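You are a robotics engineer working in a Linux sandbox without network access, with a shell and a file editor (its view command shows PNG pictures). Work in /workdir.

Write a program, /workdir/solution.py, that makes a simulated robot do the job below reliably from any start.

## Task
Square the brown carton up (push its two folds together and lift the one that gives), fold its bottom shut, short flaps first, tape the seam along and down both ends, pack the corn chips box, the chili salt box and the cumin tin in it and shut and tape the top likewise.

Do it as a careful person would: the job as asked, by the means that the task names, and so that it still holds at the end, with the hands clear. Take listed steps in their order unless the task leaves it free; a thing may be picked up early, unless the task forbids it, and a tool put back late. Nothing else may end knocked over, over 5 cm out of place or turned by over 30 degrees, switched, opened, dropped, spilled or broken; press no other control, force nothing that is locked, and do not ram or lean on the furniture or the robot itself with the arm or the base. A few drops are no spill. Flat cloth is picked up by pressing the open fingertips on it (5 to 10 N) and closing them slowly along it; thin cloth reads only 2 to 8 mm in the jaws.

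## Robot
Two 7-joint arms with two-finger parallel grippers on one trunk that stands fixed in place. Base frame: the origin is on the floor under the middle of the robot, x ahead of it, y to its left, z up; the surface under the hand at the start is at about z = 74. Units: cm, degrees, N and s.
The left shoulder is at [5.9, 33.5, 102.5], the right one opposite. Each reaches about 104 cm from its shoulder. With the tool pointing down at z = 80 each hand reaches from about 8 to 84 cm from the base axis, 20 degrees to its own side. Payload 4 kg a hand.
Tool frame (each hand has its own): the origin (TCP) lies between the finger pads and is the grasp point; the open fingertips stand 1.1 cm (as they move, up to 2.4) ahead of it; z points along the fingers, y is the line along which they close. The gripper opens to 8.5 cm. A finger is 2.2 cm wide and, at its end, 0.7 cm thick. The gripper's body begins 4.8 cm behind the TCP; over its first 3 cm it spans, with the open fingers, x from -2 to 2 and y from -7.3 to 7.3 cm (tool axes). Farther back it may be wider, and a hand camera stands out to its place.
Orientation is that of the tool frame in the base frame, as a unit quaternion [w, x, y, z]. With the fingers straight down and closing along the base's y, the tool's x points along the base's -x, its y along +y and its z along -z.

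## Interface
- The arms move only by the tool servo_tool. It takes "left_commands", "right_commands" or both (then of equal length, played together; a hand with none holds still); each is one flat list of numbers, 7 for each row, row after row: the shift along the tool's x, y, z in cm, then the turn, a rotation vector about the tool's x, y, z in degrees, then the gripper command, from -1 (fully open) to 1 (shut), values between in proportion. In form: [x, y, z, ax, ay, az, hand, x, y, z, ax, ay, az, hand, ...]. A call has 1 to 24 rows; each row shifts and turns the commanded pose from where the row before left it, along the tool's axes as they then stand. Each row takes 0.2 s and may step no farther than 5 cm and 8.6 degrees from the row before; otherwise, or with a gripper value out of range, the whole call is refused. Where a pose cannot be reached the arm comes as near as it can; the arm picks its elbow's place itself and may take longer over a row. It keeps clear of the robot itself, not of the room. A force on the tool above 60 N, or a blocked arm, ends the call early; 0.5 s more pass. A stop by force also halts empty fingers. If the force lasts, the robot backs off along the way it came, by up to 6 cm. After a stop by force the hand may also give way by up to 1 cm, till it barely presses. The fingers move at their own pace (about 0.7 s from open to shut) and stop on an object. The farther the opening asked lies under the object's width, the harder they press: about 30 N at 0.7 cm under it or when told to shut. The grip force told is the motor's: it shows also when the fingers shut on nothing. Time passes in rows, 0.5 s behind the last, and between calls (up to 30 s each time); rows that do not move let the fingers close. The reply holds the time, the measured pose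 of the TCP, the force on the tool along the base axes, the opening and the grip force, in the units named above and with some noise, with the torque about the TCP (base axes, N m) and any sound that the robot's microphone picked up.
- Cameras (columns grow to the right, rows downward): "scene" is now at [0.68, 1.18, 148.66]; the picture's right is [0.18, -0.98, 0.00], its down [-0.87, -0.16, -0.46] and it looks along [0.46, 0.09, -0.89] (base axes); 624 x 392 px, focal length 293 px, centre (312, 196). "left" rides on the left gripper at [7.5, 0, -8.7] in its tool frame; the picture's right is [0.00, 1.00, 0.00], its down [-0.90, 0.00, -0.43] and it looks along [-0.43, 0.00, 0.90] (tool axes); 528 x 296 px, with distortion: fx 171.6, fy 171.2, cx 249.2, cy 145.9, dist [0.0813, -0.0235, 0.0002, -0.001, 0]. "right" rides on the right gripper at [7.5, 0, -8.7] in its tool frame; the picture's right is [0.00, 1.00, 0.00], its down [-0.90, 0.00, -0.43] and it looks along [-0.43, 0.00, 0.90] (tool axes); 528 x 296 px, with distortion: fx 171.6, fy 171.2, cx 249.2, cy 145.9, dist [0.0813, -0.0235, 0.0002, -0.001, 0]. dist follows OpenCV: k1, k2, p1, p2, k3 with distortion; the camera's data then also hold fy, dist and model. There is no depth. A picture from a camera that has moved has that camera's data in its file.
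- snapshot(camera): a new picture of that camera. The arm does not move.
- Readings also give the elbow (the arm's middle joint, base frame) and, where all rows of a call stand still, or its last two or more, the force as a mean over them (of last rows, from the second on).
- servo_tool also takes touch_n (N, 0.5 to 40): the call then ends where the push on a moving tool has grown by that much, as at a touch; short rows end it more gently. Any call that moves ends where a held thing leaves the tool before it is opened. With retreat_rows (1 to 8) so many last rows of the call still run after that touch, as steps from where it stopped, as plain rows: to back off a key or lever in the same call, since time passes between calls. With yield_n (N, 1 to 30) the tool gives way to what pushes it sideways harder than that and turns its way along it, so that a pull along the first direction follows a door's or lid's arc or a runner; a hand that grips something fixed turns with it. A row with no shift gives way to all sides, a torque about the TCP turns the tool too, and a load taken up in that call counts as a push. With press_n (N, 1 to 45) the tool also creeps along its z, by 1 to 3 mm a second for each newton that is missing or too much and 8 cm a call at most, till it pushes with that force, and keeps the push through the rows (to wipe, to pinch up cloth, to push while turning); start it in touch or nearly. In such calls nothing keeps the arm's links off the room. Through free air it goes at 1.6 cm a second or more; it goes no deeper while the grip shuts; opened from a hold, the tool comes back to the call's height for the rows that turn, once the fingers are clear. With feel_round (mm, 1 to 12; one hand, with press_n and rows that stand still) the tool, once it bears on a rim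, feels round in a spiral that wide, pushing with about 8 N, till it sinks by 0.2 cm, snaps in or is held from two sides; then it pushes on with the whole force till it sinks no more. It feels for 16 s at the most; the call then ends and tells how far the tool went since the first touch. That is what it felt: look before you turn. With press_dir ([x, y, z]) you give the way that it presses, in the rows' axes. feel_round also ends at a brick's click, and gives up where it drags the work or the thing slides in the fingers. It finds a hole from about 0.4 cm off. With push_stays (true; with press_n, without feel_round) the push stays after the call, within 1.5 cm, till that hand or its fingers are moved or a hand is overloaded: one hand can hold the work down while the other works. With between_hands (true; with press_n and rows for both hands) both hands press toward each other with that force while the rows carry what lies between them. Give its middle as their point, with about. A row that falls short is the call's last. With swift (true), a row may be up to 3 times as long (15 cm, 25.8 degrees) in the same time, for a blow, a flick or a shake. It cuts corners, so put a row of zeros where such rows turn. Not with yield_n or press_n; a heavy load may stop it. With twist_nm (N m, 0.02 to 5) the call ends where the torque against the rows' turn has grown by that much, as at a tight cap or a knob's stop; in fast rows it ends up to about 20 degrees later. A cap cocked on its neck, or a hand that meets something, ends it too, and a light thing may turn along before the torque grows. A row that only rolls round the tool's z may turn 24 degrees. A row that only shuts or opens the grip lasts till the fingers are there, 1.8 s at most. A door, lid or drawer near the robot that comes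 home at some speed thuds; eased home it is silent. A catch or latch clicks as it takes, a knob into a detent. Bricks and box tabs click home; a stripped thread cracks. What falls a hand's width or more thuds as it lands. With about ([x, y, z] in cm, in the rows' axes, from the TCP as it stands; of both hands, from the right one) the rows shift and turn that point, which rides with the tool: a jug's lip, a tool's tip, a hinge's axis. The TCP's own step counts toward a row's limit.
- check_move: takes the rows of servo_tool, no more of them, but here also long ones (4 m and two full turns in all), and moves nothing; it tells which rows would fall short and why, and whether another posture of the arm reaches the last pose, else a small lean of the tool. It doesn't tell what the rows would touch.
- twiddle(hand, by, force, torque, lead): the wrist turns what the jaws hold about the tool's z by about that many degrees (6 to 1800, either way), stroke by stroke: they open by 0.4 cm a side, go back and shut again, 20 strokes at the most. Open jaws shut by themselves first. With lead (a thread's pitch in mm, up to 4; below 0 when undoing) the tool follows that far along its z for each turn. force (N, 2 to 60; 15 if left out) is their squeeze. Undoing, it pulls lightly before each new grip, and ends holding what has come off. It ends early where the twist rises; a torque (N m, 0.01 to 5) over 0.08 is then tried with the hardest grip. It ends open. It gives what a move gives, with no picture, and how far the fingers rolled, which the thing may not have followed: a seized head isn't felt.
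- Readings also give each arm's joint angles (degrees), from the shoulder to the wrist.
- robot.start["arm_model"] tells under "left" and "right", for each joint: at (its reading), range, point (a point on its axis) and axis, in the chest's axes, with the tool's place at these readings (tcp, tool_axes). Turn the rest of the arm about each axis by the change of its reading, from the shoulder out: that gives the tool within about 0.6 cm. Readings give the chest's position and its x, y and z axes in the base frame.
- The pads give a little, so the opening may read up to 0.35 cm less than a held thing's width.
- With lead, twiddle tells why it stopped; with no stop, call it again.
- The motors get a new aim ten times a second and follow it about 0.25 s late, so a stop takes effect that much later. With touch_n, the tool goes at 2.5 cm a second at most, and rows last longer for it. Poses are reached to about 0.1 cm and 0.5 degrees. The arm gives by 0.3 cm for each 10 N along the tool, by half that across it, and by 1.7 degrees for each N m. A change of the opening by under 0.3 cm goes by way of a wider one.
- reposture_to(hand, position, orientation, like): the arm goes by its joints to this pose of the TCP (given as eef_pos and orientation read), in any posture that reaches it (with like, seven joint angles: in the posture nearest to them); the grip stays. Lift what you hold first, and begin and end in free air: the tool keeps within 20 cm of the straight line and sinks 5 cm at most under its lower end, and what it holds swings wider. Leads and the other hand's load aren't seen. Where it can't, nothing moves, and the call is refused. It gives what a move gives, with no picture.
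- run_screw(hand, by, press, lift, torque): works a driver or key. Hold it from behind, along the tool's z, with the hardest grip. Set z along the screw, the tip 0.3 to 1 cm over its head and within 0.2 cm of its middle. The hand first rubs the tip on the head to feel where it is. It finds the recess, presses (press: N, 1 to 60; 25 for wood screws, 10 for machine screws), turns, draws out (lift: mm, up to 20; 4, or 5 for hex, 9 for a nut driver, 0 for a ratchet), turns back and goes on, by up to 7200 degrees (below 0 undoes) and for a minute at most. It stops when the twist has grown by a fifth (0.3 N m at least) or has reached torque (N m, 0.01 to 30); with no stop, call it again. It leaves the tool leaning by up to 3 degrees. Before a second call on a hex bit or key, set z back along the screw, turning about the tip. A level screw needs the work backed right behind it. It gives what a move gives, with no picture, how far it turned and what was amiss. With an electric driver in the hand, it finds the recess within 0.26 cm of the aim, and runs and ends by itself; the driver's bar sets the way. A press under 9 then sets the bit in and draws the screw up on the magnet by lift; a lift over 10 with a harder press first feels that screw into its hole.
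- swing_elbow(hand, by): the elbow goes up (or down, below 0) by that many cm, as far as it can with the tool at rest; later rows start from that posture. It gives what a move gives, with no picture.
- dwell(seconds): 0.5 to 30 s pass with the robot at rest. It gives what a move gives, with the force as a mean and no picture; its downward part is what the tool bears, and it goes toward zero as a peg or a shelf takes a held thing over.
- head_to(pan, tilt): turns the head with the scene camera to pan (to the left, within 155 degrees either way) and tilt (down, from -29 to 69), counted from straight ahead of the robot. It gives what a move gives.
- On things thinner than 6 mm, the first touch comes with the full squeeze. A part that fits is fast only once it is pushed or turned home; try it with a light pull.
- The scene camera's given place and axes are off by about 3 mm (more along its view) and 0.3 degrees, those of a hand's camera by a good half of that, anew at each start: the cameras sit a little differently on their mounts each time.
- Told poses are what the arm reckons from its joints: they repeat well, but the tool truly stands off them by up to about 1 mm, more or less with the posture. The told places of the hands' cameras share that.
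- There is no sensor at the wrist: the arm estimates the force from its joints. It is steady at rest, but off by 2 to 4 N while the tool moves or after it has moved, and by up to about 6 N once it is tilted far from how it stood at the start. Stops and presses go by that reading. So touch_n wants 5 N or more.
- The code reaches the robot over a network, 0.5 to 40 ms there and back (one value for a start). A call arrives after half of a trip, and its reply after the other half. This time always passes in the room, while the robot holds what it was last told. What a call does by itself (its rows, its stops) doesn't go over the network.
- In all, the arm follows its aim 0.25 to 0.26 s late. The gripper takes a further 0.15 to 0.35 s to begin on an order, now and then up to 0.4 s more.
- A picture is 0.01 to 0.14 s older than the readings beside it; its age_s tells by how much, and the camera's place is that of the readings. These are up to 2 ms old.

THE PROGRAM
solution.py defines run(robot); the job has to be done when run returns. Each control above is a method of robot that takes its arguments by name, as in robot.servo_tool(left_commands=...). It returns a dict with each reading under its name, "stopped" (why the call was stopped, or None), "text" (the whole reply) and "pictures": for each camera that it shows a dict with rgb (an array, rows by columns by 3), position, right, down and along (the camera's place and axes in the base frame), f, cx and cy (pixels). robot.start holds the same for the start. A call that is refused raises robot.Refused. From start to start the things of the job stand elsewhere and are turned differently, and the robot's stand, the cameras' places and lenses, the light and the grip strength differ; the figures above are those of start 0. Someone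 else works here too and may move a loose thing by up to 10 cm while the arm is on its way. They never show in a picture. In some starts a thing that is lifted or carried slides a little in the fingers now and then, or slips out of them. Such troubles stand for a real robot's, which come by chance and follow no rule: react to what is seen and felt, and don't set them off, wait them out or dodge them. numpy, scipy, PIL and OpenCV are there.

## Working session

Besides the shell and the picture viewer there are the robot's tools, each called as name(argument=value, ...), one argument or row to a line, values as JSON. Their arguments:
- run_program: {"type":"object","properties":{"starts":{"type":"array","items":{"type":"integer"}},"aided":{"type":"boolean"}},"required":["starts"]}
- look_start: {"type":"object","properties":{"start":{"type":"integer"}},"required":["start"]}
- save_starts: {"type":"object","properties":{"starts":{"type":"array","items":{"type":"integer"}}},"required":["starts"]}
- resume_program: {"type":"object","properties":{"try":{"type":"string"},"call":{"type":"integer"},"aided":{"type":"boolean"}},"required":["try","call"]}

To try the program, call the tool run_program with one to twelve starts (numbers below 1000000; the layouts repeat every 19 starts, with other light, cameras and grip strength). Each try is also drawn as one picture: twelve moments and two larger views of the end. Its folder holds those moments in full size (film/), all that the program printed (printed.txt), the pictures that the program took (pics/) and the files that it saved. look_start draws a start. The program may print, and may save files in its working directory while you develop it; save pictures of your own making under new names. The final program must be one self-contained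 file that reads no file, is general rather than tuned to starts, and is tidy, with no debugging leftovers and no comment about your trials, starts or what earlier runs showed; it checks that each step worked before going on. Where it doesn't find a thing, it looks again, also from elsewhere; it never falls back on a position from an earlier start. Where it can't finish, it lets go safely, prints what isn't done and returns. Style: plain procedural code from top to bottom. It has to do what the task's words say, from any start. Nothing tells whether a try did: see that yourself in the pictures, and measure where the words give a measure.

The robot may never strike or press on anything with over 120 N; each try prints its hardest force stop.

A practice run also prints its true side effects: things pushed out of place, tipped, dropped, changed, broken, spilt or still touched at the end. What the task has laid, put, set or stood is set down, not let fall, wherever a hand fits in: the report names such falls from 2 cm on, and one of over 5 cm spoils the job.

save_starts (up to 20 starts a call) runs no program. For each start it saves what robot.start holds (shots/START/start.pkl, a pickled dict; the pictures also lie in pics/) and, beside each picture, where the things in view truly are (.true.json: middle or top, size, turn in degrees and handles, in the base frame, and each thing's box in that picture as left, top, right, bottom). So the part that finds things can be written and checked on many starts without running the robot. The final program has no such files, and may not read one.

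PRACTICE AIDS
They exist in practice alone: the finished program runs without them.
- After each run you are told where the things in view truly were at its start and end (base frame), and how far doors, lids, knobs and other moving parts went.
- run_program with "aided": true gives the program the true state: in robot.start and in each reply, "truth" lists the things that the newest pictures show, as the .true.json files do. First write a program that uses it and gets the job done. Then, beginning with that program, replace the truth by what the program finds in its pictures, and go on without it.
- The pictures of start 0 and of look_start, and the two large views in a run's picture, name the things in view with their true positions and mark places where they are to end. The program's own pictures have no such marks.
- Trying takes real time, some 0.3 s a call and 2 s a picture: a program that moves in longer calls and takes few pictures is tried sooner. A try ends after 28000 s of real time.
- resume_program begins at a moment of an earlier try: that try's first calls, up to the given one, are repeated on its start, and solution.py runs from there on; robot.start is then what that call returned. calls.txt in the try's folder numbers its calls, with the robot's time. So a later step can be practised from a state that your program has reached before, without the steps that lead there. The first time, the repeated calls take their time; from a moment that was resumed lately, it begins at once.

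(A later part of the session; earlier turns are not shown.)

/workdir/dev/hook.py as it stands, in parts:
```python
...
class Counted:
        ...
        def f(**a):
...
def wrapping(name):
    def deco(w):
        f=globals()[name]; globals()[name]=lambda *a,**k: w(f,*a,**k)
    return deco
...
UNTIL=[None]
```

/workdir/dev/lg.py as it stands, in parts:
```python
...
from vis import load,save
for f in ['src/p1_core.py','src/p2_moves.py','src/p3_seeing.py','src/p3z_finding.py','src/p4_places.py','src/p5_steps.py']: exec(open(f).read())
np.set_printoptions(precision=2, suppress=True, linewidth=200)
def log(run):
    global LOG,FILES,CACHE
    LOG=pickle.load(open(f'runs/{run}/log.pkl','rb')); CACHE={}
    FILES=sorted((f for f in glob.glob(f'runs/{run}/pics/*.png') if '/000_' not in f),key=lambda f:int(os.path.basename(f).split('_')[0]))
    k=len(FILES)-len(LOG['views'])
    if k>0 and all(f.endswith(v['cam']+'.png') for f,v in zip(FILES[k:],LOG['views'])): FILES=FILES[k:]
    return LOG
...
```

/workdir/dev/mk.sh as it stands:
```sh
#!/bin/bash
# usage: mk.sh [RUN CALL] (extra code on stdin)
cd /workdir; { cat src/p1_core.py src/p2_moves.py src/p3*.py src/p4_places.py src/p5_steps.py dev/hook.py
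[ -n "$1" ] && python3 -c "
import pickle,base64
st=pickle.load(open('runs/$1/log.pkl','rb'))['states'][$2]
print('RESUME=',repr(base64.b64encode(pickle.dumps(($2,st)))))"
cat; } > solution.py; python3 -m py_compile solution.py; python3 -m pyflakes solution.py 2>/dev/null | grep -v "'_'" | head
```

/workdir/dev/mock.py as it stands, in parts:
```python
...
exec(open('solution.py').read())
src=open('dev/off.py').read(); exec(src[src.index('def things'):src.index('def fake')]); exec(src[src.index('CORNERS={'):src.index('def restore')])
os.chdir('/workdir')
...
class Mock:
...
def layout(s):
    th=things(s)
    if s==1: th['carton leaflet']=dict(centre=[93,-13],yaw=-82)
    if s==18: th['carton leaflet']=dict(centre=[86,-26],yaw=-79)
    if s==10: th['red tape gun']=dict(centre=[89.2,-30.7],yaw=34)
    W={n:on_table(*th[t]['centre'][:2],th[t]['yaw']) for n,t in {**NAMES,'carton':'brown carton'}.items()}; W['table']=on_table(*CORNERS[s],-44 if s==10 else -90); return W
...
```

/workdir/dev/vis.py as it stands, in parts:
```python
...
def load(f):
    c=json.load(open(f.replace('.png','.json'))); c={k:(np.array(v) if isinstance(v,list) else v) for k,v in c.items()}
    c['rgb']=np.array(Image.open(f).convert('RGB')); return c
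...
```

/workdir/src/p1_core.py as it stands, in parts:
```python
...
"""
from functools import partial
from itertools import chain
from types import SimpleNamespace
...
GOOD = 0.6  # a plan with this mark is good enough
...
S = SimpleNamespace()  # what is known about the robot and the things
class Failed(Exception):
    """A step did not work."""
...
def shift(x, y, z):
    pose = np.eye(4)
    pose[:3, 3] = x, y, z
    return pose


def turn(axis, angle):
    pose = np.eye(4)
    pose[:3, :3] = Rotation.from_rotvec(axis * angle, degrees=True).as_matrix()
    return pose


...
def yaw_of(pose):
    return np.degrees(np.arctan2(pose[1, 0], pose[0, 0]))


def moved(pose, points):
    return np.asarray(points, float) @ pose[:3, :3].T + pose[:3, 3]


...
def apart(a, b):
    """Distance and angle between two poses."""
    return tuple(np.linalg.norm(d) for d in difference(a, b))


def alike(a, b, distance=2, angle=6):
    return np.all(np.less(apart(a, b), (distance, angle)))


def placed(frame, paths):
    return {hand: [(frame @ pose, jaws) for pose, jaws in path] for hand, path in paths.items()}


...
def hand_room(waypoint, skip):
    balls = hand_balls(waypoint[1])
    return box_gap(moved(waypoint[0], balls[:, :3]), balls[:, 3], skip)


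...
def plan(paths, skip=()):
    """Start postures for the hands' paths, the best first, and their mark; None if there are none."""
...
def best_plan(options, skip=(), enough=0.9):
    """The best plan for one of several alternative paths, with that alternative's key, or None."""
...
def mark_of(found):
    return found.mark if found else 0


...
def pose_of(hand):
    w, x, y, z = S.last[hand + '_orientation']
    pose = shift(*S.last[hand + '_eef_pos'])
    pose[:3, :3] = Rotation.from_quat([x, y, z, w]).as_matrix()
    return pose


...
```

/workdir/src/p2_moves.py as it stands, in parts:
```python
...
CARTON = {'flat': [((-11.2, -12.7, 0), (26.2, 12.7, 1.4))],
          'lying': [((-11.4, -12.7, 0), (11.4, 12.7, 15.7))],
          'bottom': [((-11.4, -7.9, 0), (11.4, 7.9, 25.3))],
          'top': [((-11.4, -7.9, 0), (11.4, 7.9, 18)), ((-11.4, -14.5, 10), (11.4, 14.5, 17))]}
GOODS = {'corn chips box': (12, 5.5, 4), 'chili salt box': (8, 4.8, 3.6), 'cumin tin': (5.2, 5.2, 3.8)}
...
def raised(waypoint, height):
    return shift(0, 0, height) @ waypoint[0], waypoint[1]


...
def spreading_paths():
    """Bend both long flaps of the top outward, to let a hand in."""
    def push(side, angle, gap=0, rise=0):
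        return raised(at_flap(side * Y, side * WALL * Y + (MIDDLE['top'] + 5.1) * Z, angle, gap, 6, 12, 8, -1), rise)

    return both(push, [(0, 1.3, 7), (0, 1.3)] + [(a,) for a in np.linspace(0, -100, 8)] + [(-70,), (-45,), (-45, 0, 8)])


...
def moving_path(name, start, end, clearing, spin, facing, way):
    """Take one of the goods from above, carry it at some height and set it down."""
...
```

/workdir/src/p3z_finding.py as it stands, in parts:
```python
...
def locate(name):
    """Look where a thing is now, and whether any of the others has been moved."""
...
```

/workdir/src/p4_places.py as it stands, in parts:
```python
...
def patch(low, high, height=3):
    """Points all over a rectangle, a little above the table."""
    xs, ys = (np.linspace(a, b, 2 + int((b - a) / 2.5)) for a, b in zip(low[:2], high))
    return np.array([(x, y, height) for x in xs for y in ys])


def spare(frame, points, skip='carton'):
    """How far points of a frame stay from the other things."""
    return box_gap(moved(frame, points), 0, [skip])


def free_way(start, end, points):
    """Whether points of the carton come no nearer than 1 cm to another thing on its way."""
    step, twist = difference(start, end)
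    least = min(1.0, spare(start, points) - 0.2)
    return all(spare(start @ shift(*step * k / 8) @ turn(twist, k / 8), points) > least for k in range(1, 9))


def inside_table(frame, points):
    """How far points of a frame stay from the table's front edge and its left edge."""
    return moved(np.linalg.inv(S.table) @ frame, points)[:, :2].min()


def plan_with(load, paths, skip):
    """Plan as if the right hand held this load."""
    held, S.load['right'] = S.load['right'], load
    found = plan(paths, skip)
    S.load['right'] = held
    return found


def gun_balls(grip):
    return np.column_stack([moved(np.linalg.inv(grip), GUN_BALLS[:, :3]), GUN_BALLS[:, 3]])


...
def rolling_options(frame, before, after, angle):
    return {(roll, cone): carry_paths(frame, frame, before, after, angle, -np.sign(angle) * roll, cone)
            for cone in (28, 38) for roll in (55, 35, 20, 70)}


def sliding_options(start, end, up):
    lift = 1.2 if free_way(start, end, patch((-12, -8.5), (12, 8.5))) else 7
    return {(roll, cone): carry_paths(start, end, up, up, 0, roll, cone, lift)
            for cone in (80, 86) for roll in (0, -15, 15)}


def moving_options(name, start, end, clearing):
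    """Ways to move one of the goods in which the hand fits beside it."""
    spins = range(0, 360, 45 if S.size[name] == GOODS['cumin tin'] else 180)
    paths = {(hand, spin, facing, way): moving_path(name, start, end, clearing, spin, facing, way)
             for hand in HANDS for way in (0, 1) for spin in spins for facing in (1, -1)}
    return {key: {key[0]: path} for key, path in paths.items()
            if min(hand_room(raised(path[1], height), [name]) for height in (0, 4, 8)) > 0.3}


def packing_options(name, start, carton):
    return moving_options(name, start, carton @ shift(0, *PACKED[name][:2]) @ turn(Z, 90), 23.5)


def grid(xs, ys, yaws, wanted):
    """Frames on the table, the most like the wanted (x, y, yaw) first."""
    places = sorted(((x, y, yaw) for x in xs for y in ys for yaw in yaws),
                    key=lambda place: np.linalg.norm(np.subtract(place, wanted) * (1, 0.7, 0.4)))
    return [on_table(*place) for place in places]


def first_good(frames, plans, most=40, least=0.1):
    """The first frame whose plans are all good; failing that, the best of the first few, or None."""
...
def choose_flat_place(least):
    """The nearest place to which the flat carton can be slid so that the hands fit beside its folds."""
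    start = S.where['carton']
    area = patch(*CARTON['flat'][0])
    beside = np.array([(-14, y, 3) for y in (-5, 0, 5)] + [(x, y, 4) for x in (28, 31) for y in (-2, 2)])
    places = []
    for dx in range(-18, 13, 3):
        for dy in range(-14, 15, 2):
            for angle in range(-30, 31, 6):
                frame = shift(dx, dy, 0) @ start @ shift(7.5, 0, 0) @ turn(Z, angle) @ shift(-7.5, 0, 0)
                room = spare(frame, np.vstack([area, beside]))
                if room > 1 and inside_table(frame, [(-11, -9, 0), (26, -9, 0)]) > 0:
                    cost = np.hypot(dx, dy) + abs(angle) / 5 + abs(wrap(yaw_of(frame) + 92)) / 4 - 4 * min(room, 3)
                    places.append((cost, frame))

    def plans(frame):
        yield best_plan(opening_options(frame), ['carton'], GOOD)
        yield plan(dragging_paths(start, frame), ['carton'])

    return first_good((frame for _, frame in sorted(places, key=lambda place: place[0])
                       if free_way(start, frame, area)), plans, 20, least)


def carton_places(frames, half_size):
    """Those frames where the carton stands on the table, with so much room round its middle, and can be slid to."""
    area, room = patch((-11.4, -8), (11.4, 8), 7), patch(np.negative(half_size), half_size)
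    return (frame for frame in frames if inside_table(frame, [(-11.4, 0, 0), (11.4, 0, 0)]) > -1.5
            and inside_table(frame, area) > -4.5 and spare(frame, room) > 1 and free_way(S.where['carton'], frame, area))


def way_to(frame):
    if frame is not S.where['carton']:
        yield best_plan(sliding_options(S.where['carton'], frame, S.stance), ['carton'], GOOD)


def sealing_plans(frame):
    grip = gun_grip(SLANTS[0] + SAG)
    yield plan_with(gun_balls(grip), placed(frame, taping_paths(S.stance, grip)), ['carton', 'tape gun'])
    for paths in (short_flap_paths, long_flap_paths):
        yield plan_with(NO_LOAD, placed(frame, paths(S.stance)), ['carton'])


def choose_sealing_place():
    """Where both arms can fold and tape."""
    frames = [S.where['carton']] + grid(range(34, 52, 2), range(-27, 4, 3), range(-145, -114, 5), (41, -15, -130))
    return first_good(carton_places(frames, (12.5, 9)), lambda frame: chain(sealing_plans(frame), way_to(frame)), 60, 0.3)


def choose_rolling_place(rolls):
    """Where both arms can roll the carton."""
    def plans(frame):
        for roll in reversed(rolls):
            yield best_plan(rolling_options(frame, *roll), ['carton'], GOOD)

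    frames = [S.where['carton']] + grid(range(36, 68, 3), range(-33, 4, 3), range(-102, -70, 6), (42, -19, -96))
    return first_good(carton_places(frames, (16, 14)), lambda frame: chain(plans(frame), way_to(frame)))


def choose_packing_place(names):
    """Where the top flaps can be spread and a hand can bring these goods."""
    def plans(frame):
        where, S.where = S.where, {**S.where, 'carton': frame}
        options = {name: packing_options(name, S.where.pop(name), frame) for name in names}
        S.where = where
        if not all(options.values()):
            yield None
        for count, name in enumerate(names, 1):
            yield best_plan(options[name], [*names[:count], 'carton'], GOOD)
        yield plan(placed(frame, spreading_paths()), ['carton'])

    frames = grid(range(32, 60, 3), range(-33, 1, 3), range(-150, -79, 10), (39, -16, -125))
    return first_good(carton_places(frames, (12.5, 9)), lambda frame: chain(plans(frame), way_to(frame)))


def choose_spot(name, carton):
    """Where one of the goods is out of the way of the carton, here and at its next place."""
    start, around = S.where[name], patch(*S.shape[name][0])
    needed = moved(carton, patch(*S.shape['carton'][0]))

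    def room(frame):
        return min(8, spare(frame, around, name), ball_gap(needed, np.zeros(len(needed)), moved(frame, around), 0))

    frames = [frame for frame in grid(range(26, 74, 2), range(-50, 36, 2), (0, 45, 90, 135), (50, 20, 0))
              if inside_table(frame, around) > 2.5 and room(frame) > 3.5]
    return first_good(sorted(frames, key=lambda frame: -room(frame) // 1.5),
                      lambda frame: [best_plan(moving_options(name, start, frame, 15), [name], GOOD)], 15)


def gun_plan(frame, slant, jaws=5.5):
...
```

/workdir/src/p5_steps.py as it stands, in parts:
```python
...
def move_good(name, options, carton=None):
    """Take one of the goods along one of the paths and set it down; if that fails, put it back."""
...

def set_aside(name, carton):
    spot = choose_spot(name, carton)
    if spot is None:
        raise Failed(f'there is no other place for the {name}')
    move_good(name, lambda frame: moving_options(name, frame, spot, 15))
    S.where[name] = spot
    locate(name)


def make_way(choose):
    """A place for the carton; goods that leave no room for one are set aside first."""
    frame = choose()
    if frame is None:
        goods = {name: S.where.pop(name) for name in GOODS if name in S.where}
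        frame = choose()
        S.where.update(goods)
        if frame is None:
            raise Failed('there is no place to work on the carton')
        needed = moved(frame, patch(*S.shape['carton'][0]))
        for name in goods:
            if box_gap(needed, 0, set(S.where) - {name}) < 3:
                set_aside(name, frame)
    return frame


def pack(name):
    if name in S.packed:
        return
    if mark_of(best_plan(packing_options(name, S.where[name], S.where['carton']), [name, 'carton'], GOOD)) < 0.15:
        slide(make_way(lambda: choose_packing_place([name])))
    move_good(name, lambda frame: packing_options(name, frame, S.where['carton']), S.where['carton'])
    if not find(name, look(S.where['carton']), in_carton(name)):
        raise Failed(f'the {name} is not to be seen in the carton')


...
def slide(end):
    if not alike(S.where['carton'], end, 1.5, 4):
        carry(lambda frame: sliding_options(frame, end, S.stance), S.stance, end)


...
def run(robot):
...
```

View /workdir/runs/062_start3/film.png

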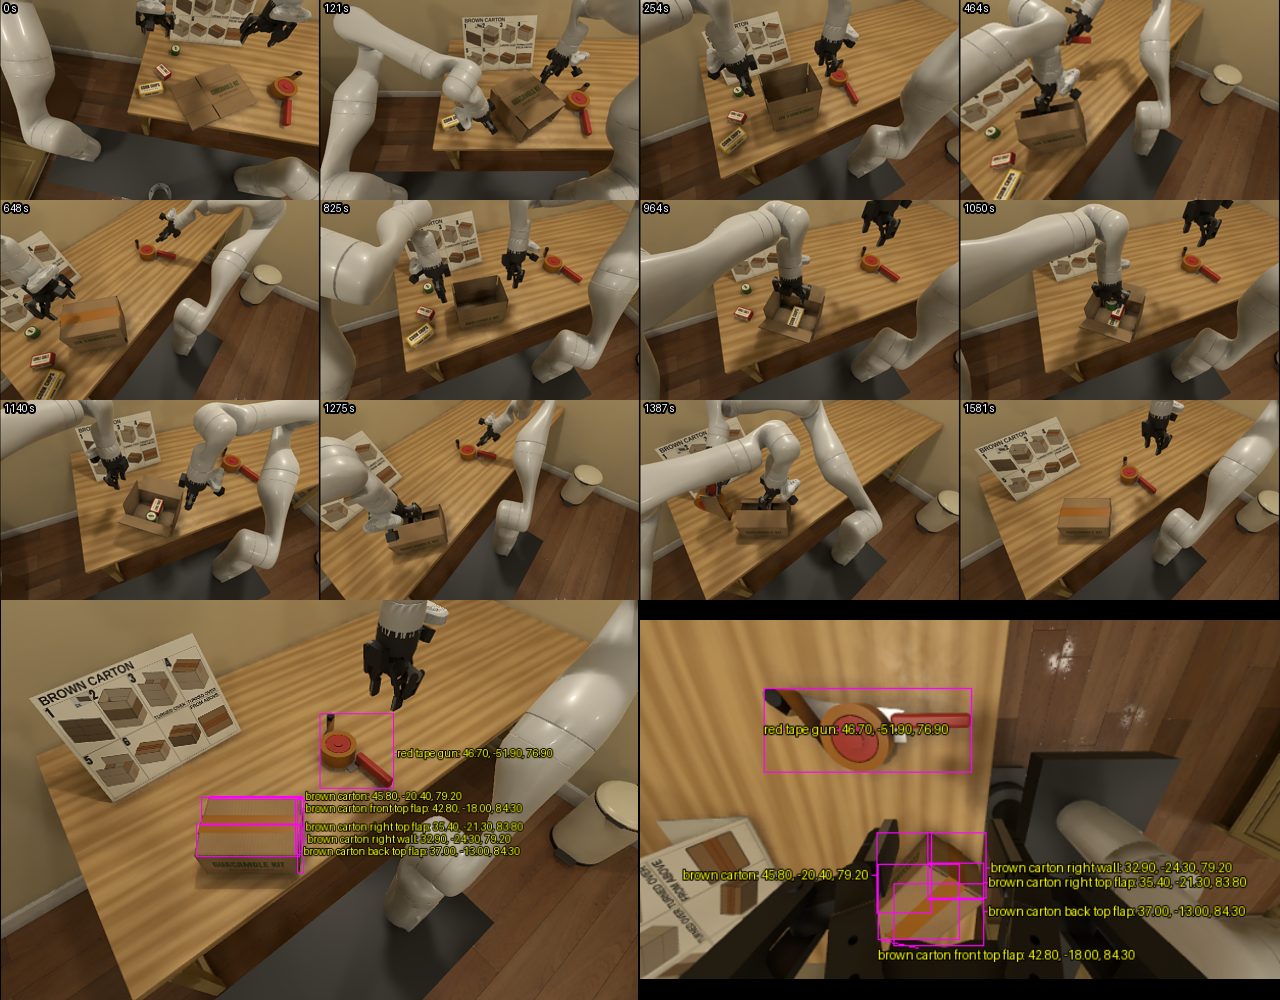

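```bash
cd /workdir; cp -r src src_062; ls runs/062_start3/film
```

```text
00_0s.png
01_121s.png
02_254s.png
03_464s.png
04_648s.png
05_825s.png
06_964s.png
07_1050s.png
08_1140s.png
09_1275s.png
10_1387s.png
11_1581s.png
```

```bash
cd /workdir; cat >> dev/lg.py <<'EOF'
def restore(n): vars(S).update(pickle.loads(pickle.dumps(LOG['states'][n])))
fr=lambda f: 'NONE' if f is None else f'({f[0,3]:.1f},{f[1,3]:.1f},{yaw_of(f):.0f})'
def where(): print({n[:5]:fr(f) for n,f in S.where.items()})
_s=open('dev/off.py').read(); exec(_s[_s.index('def why'):_s.index('NAMES=')])
EOF
cat > /tmp/q.py <<'EOF'
exec(open('dev/lg.py').read())
log('062_start25'); n='corn chips box'
for k in (450,-459,-467,-473):
    restore(k); where(); c=S.where['carton']
    P={(sp,f):moving_path(n,S.where[n],c@shift(0,0,.4)@turn(Z,90),23.5,sp,f,0) for sp in (0,180) for f in (1,-1)}
    for key,p in P.items(): print(key,[round(hand_room(raised(p[1],h),[n]),2) for h in (0,4,8)],[round(hand_room(raised(p[1],0),set(S.where)-{m}),1) for m in S.where],round(mark_of(plan({'left':p},[n,'carton'])),2))
log('062_start29'); n='chili salt box'; restore(-152); where()
for sp in (0,180):
    p=moving_path(n,S.where[n],S.where[n],15,sp,1,0); print([round(hand_room(raised(p[1],h),[n]),2) for h in (0,4,8)],[round(hand_room(raised(p[1],0),set(S.where)-{m}),1) for m in S.where])
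EOF
python3 /tmp/q.py
```

```text
{'leafl': '(70.7,-11.1,-91)', 'carto': '(37.1,-14.3,-128)', 'corn ': '(29.3,9.2,64)', 'chili': '(40.3,11.5,66)', 'cumin': '(52.5,12.8,0)', 'tape ': '(54.2,-74.0,14)'}
(0, 1) [np.float64(-0.49), np.float64(-0.5), np.float64(-0.36)] [np.float64(15.6), np.float64(-0.5), np.float64(-0.0), np.float64(4.1), np.float64(15.6), np.float64(15.6)] 1.0
(0, -1) [np.float64(-0.49), np.float64(-0.5), np.float64(-0.36)] [np.float64(15.6), np.float64(-0.5), np.float64(-0.0), np.float64(4.1), np.float64(15.6), np.float64(15.6)] 1.0
(180, 1) [np.float64(0.4), np.float64(2.46), np.float64(3.55)] [np.float64(16.5), np.float64(0.4), np.float64(-0.0), np.float64(1.3), np.float64(13.6), np.float64(16.5)] 0.85
(180, -1) [np.float64(0.4), np.float64(2.46), np.float64(3.55)] [np.float64(16.5), np.float64(0.4), np.float64(-0.0), np.float64(1.3), np.float64(13.6), np.float64(16.5)] 0.85
{'leafl': '(70.7,-11.1,-91)', 'carto': '(37.1,-14.3,-128)', 'corn ': '(29.4,9.1,64)', 'chili': '(40.3,11.5,66)', 'cumin': '(52.5,12.8,0)', 'tape ': '(54.2,-74.0,14)'}
(0, 1) [np.float64(-0.49), np.float64(-0.5), np.float64(-0.38)] [np.float64(15.8), np.float64(-0.5), np.float64(-0.0), np.float64(4.0), np.float64(15.8), np.float64(15.8)] 1.0
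(0, -1) [np.float64(-0.49), np.float64(-0.5), np.float64(-0.38)] [np.float64(15.8), np.float64(-0.5), np.float64(-0.0), np.float64(4.0), np.float64(15.8), np.float64(15.8)] 1.0
(180, 1) [np.float64(0.27), np.float64(2.31), np.float64(3.47)] [np.float64(16.7), np.float64(0.3), np.float64(-0.0), np.float64(1.1), np.float64(13.5), np.float64(16.7)] 0.75
(180, -1) [np.float64(0.27), np.float64(2.31), np.float64(3.47)] [np.float64(16.7), np.float64(0.3), np.float64(-0.0), np.float64(1.1), np.float64(13.5), np.float64(16.7)] 0.75
{'leafl': '(70.1,-11.6,-91)', 'carto': '(36.9,-14.1,-129)', 'corn ': '(29.5,9.2,64)', 'chili': '(40.1,11.6,68)', 'cumin': '(52.4,12.9,0)', 'tape ': '(54.4,-74.9,12)'}
(0, 1) [np.float64(-0.66), np.float64(-0.68), np.float64(-0.58)] [np.float64(15.9), np.float64(-0.7), np.float64(-0.0), np.float64(3.9), np.float64(15.8), np.float64(15.9)] 1.0
(0, -1) [np.float64(-0.66), np.float64(-0.68), np.float64(-0.58)] [np.float64(15.9), np.float64(-0.7), np.float64(-0.0), np.float64(3.9), np.float64(15.8), np.float64(15.9)] 1.0
(180, 1) [np.float64(0.09), np.float64(2.12), np.float64(3.32)] [np.float64(16.7), np.float64(0.1), np.float64(-0.0), np.float64(1.0), np.float64(13.4), np.float64(16.7)] 0.68
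(180, -1) [np.float64(0.09), np.float64(2.12), np.float64(3.32)] [np.float64(16.7), np.float64(0.1), np.float64(-0.0), np.float64(1.0), np.float64(13.4), np.float64(16.7)] 0.68
{'leafl': '(70.1,-11.6,-91)', 'carto': '(36.9,-14.1,-129)', 'corn ': '(29.5,9.2,64)', 'chili': '(40.1,11.6,68)', 'cumin': '(52.4,12.9,0)', 'tape ': '(54.4,-74.9,12)'}
(0, 1) [np.float64(-0.66), np.float64(-0.67), np.float64(-0.56)] [np.float64(15.8), np.float64(-0.7), np.float64(-0.0), np.float64(3.9), np.float64(15.8), np.float64(15.8)] 1.0
(0, -1) [np.float64(-0.66), np.float64(-0.67), np.float64(-0.56)] [np.float64(15.8), np.float64(-0.7), np.float64(-0.0), np.float64(3.9), np.float64(15.8), np.float64(15.8)] 1.0
(180, 1) [np.float64(0.17), np.float64(2.2), np.float64(3.38)] [np.float64(16.7), np.float64(0.2), np.float64(-0.0), np.float64(1.0), np.float64(13.4), np.float64(16.7)] 0.69
(180, -1) [np.float64(0.17), np.float64(2.2), np.float64(3.38)] [np.float64(16.7), np.float64(0.2), np.float64(-0.0), np.float64(1.0), np.float64(13.4), np.float64(16.7)] 0.69
{'leafl': '(78.2,24.0,-35)', 'tape ': '(88.6,-30.9,33)', 'carto': '(56.8,-21.5,-102)', 'corn ': '(52.6,18.4,17)', 'chili': '(53.5,-2.4,21)', 'cumin': '(41.4,4.8,0)'}
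[np.float64(0.14), np.float64(0.14), np.float64(0.14)] [np.float64(17.1), np.float64(32.4), np.float64(0.1), np.float64(10.8), np.float64(-0.0), np.float64(6.3)]
[np.float64(0.14), np.float64(0.14), np.float64(0.14)] [np.float64(20.8), np.float64(32.4), np.float64(0.1), np.float64(10.8), np.float64(-0.0), np.float64(6.3)]
```

```bash
cd /workdir; python3 - <<'EOF'
def sub(f,a,b):
    s=open(f).read(); assert s.count(a)>=1,(f,a); open(f,'w').write(s.replace(a,b,1))
def between(f,a,b,new):
    s=open(f).read(); i=s.index(a); j=s.index(b,i); open(f,'w').write(s[:i]+new+s[j:])
sub('src/p1_core.py',"from functools import partial\n","from contextlib import contextmanager\nfrom functools import partial\n")
f='src/p4_places.py'
between(f,"def plan_with(","def gun_balls",'''@contextmanager
def supposing(**changes):
    """Plan for a while as if things were otherwise."""
    before = {key: getattr(S, key) for key in changes}
    vars(S).update(changes)
    yield
    vars(S).update(before)


def grown(boxes, margin):
    return [(np.subtract(low, (margin, margin, 0)), np.add(high, (margin, margin, 0))) for low, high in boxes]


def carton_at(frame):
    """Suppose that the carton stands at a place, give or take a little."""
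    return supposing(where={**S.where, 'carton': frame}, shape={**S.shape, 'carton': grown(CARTON[S.stance], 1.4)})


def footprint(margin, height=3):
    return patch(*grown(CARTON[S.stance], margin)[0], height)


def plan_with(load, paths, skip):
    """Plan as if the right hand held this load."""
    with supposing(load={**S.load, 'right': load}):
        return plan(paths, skip)


''')
sub(f,"free_way(start, end, patch((-12, -8.5), (12, 8.5)))","free_way(start, end, footprint(0.6))")
sub(f,"for height in (0, 4, 8)) > 0.3}","for height in (0, 4, 8)) > 0}")
sub(f,"    area = patch(*CARTON['flat'][0])\n","    area = footprint(0)\n")
between(f,"def carton_places(","def way_to",'''def carton_places(frames, room):
    """Those frames where the carton stands on the table, clear of the things by some room, and can be carried to."""
    body = patch((-11.4, -8), (11.4, 8))
    return (frame for frame in frames
            if inside_table(frame, [(-11.4, 0, 0), (11.4, 0, 0)]) > -1.5 and inside_table(frame, body) > -4.5
            and spare(frame, room) > 1 and free_way(S.where['carton'], frame, footprint(0, 7)))


''')
sub(f,"return first_good(carton_places(frames, (12.5, 9)), lambda frame: chain(sealing_plans(frame), way_to(frame)), 60, 0.3)",
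"return first_good(carton_places(frames, footprint(1)), lambda frame: chain(sealing_plans(frame), way_to(frame)), 60, 0.3)")
sub(f,"carton_places(frames, (16, 14))","carton_places(frames, patch((-16, -14), (16, 14)))")
between(f,"def choose_packing_place(","def choose_spot",'''def choose_packing_place(names):
    """Where the top flaps can be spread and a hand can bring these goods."""
    names = [name for name in names if name in S.where]

    def plans(frame):
        with carton_at(frame):
            options = {name: packing_options(name, S.where.pop(name), frame) for name in names}
        if not all(options.values()):
            yield None
        for count, name in enumerate(names, 1):
            yield best_plan(options[name], [*names[:count], 'carton'], GOOD)
        yield plan(placed(frame, spreading_paths()), ['carton'])

    frames = grid(range(32, 60, 3), range(-33, 1, 3), range(-150, -79, 10), (39, -16, -125))
    return first_good(carton_places(frames, footprint(1)), lambda frame: chain(plans(frame), way_to(frame)))


def choose_place_apart(name):
    """The nearest place for the carton that leaves a hand room beside one of the goods."""
    def plans(frame):
        with carton_at(frame):
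            room = moving_options(name, S.where[name], S.where[name], 15)
        return way_to(frame) if room else [None]

    x, y, yaw = *S.where['carton'][:2, 3], yaw_of(S.where['carton'])
    steps = np.arange(-12, 13, 3)
    return first_good(carton_places(grid(x + steps, y + steps, yaw + 3 * steps[3:6], (x, y, yaw)), footprint(1)), plans)


''')
sub(f,"needed = moved(carton, patch(*S.shape['carton'][0]))","needed = moved(carton, footprint(0))")
f='src/p5_steps.py'
between(f,"def set_aside(","def pack(",'''def set_aside(name, carton):
    """Move one of the goods away from a place that the carton needs; tells whether there was another spot for it."""
    if S.stance != 'flat' and not moving_options(name, S.where[name], S.where[name], 15):
        frame = choose_place_apart(name)
        if frame is not None:
            slide(frame)
    spot = choose_spot(name, carton)
    if spot is not None:
        move_good(name, lambda frame: moving_options(name, frame, spot, 15))
        S.where[name] = spot
        locate(name)
    return spot is not None


def make_way(choose):
    """A place for the carton; goods that leave no room for one are set aside first, the nearest first."""
    frame, goods = choose(), [name for name in GOODS if name in S.where]
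    while frame is None:
        with supposing(where={name: pose for name, pose in S.where.items() if name not in GOODS}):
            wanted = choose()
        if wanted is not None:
            goods.sort(key=lambda name: apart(S.where[name], wanted)[0])
        shifted = wanted is not None and next((name for name in goods if set_aside(name, wanted)), None)
        if not shifted:
            raise Failed('there is no place to work on the carton')
        goods.remove(shifted)
        frame = choose()
    return frame


''')
sub(f,"if not alike(S.where['carton'], end, 1.5, 4):","if not alike(S.where['carton'], end, 0.7, 2):")
EOF
cat > /tmp/tail.py <<'EOF'
@wrapping('clear_hands')
def _(f): f(); print('t',round(S.last['time']),round(_time.process_time()))
@wrapping('set_aside')
def _(f,n,c): print('<aside',n[:5],end='> '); return f(n,c)
@wrapping('move_gun')
def _(f,e): print('<gun>',end=' '); return f(e)
@wrapping('slide')
def _(f,e): 
    if e is not S.where['carton']: print(f'<{e[0,3]:.0f},{e[1,3]:.0f},{yaw_of(e):.0f}>',end=' ')
    return f(e)
EOF
dev/mk.sh < /tmp/tail.py; cat > /tmp/q.py <<'EOF'
exec(open('dev/lg.py').read())
log('062_start3')
for c in LOG['calls']:
    if c['name']=='tape gun': print(c['n'],fr(c['r'].pose),end=' ')
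restore(-683); print(pose_of('right').round(2))
EOF
python3 /tmp/q.py; export OMP_NUM_THREADS=1; (python3 dev/mock.py 0 1 2 3 4 5 6 7 8 9 > /tmp/a.txt 2>&1 &); python3 dev/mock.py 10 11 12 13 14 15 16 17 18 > /tmp/b.txt 2>&1; sleep 45; cat /tmp/a.txt /tmp/b.txt | sed -E 's/[a-z]+#[0-9]+ //g; s/\[stuck[^]]*\] //g' | grep -v "^The carton is" | paste -sd' ' | sed 's/layout/\n/g'
```

```text
11 (47.0,-51.5,-10) 184 (47.1,-51.9,-11) 207 (54.2,-73.9,14) 210 (54.2,-73.9,14) 334 (54.1,-73.9,14) 673 (54.2,-73.9,14) 699 (66.9,-52.6,31) 705 (67.2,-52.6,33) 826 (47.0,-51.9,1) [[  0.8    0.33   0.5   66.49]
 [ -0.03  -0.81   0.58 -49.1 ]
 [  0.6   -0.48  -0.64 104.09]
 [  0.     0.     0.     1.  ]]

 0: <40,-15,-130> <42,-18,-96> <38,-15,-130> <40,-15,-130> t 1094 17 17s sim 1094 
 1: <gun> <40,-18,-130> <42,-21,-96> <41,-18,-120> <40,-15,-130> t 1162 36 18s sim 1162 
 2: <aside cumin> <42,-15,-130> <42,-24,-96> <41,-21,-120> <40,-15,-130> t 1181 148 113s sim 1181 
 3: <42,-18,-96> <40,-15,-130> <gun> <42,-18,-96> <38,-15,-130> <40,-15,-130> t 1142 168 21s sim 1142 
 4: <42,-18,-96> <40,-15,-130> <42,-18,-96> <38,-18,-120> <40,-15,-130> t 1165 187 19s sim 1165 
 5: <40,-15,-130> <39,-21,-96> <38,-15,-120> <40,-15,-130> t 1105 207 20s sim 1105 
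 6: <42,-18,-96> <40,-15,-130> <42,-18,-96> <38,-15,-130> <40,-15,-130> t 1141 227 20s sim 1141 
 7: <gun> <40,-15,-130> <42,-18,-96> <38,-15,-120> <40,-15,-130> t 1166 249 21s sim 1166 
 8: <40,-15,-130> <42,-21,-96> <38,-15,-120> <40,-15,-130> t 1154 267 19s sim 1154 
 9: <gun> 
 10: <60,-21,-96> <aside chili> <48,-9,-145> <57,-18,-84> <aside cumin> <47,-9,-140> <44,-6,-125> t 1252 68 68s sim 1252 
 11: <gun> <40,-15,-130> <42,-18,-96> <38,-15,-120> <40,-15,-130> t 1177 90 22s sim 1177 
 12: <42,-18,-96> <40,-15,-130> <42,-18,-96> <38,-15,-130> <40,-15,-130> t 1117 108 18s sim 1117 
 13: <40,-15,-130> <42,-18,-96> <38,-15,-120> <40,-15,-130> t 1130 126 18s sim 1130 
 14: <42,-18,-96> <40,-15,-130> <42,-18,-96> <38,-18,-130> <40,-15,-130> t 1135 144 18s sim 1135 
 15: <gun> <40,-18,-130> <42,-18,-96> <38,-21,-130> <40,-15,-130> t 1236 166 22s sim 1236 
 16: <42,-18,-96> <42,-15,-130> <42,-21,-102> <38,-18,-120> <40,-15,-130> t 1161 187 21s sim 1161 
 17: <42,-18,-96> <40,-15,-130> <42,-18,-96> <38,-15,-130> <40,-15,-130> t 1094 206 19s sim 1094 
 18: <42,-24,-96> <42,-18,-130> <42,-24,-96> <41,-24,-120> <40,-15,-130> t 1155 227 21s sim 1155
```

```bash
cd /workdir; grep -A1 "layout 2:\|layout 9:" /tmp/a.txt | cut -c1-400; cat > /tmp/q.py <<'EOF'
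import sys; sys.argv=sys.argv[:1]; __name__='x'
exec(open('dev/mock.py').read())
WORLD=layout(2); UNTIL[0]=2; run(Mock(pickle.load(open(f'shots/2/start.pkl','rb'))))
print({n:(np.round(f[:2,3]),round(yaw_of(f))) for n,f in S.where.items()})
frames = [S.where['carton']] + grid(range(36, 68, 3), range(-33, 4, 3), range(-102, -70, 6), (42, -19, -96))
for k,f in enumerate(carton_places(frames, patch((-16, -14), (16, 14)))):
    if k>12: break
    print(f[:2,3],round(yaw_of(f)),mark_of(best_plan(rolling_options(f,'lying','bottom',-90),['carton'],GOOD)),[mark_of(p) for p in way_to(f)])
EOF
python3 /tmp/q.py
```

```text
layout 2: ftt#0 stcu#7 ttbu#42 ftsbf#66 <aside cumin> <42,-15,-130> ftlbf#131 ttb#158 [stuck -11.2 nudge 0.0] tttu#224 <42,-24,-96> stf#290 <41,-21,-120> ptccb#333 ptcsb#353 ptct#370 ftstf#386 <40,-15,-130> ftltf#430 ttt#463 [stuck -11.2 nudge 0.0] pttgb#531 cth#540 t 1181 148
The carton is packed and taped shut.
--
layout 9: ftt#0 stcu#6 <gun> ttbu#66 ftsbf#85 <42,-18,-130> ftlbf#125 ttb#150 [stuck -11.2 nudge 0.0] tttu#218 <42,-24,-96> stf#287 <41,-27,-120> ptccb#328 ptcsb#345 ptct#364 ftstf#385 <42,-15,-130> ftltf#417 ttt#447 [stuck -11.2 nudge 0.0] pttgb#512 <gun> cth#532 t 1166 294
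The carton is packed and taped shut.
ftt#0 stcu#7 pttgb#42 cth#42 t 124 4
The carton is packed and taped shut.
{'leaflet': (array([ 81., -18.]), -89), 'tape gun': (array([ 42., -58.]), 16), 'carton': (array([ 48., -30.]), -117), 'corn chips box': (array([29.,  2.]), 65), 'chili salt box': (array([51.,  4.]), -12), 'cumin tin': (array([42., -5.]), -28)}
[ 47.6 -29.7] -117 0.7406415789739689 []
[ 42. -27.] -96 0.6297082684007282 [np.float64(1.0)]
[ 42. -27.] -102 0.9701856046069137 [np.float64(1.0)]
[ 42. -27.] -90 0.5308014405714782 [np.float64(0.8879096908050808)]
[ 39. -27.] -96 0.8248644705274444 [np.float64(0.6202100994036244)]
[ 45. -27.] -96 0.5586260790267725 [np.float64(1.0)]
[ 39. -27.] -102 1.0 [np.float64(1.0)]
[ 39. -27.] -90 0.5097492552360544 [np.float64(0.8354307850081284)]
[ 45. -27.] -102 0.6297285649448453 [np.float64(1.0)]
[ 45. -27.] -90 0.5418440563338631 [np.float64(1.0)]
[ 36. -24.] -102 0.6554953620013958 [0]
[ 42. -27.] -84 0.3957415913437406 [np.float64(0.8419710611984044)]
[ 42. -30.] -96 1.0 [np.float64(1.0)]
```

```bash
cd /workdir; ls; wc -l src/*.py; cat dev/mk.sh; cat /tmp/tail.py; ls runs | tail -5
```

```text
__pycache__
dev
pics
runs
shots
solution.py
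src
src_062
src_old1
start0
view
  506 src/p1_core.py
  211 src/p2_moves.py
  345 src/p3_seeing.py
  153 src/p3z_finding.py
  223 src/p4_places.py
  490 src/p5_steps.py
 1928 total
#!/bin/bash
# usage: mk.sh [RUN CALL] (extra code on stdin)
cd /workdir; { cat src/p1_core.py src/p2_moves.py src/p3*.py src/p4_places.py src/p5_steps.py dev/hook.py
[ -n "$1" ] && python3 -c "
import pickle,base64
st=pickle.load(open('runs/$1/log.pkl','rb'))['states'][$2]
print('RESUME=',repr(base64.b64encode(pickle.dumps(($2,st)))))"
cat; } > solution.py; python3 -m py_compile solution.py; python3 -m pyflakes solution.py 2>/dev/null | grep -v "'_'" | head
@wrapping('clear_hands')
def _(f): f(); print('t',round(S.last['time']),round(_time.process_time()))
@wrapping('set_aside')
def _(f,n,c): print('<aside',n[:5],end='> '); return f(n,c)
@wrapping('move_gun')
def _(f,e): print('<gun>',end=' '); return f(e)
@wrapping('slide')
def _(f,e): 
    if e is not S.where['carton']: print(f'<{e[0,3]:.0f},{e[1,3]:.0f},{yaw_of(e):.0f}>',end=' ')
    return f(e)
061_start3
062_start20
062_start25
062_start29
062_start3
```

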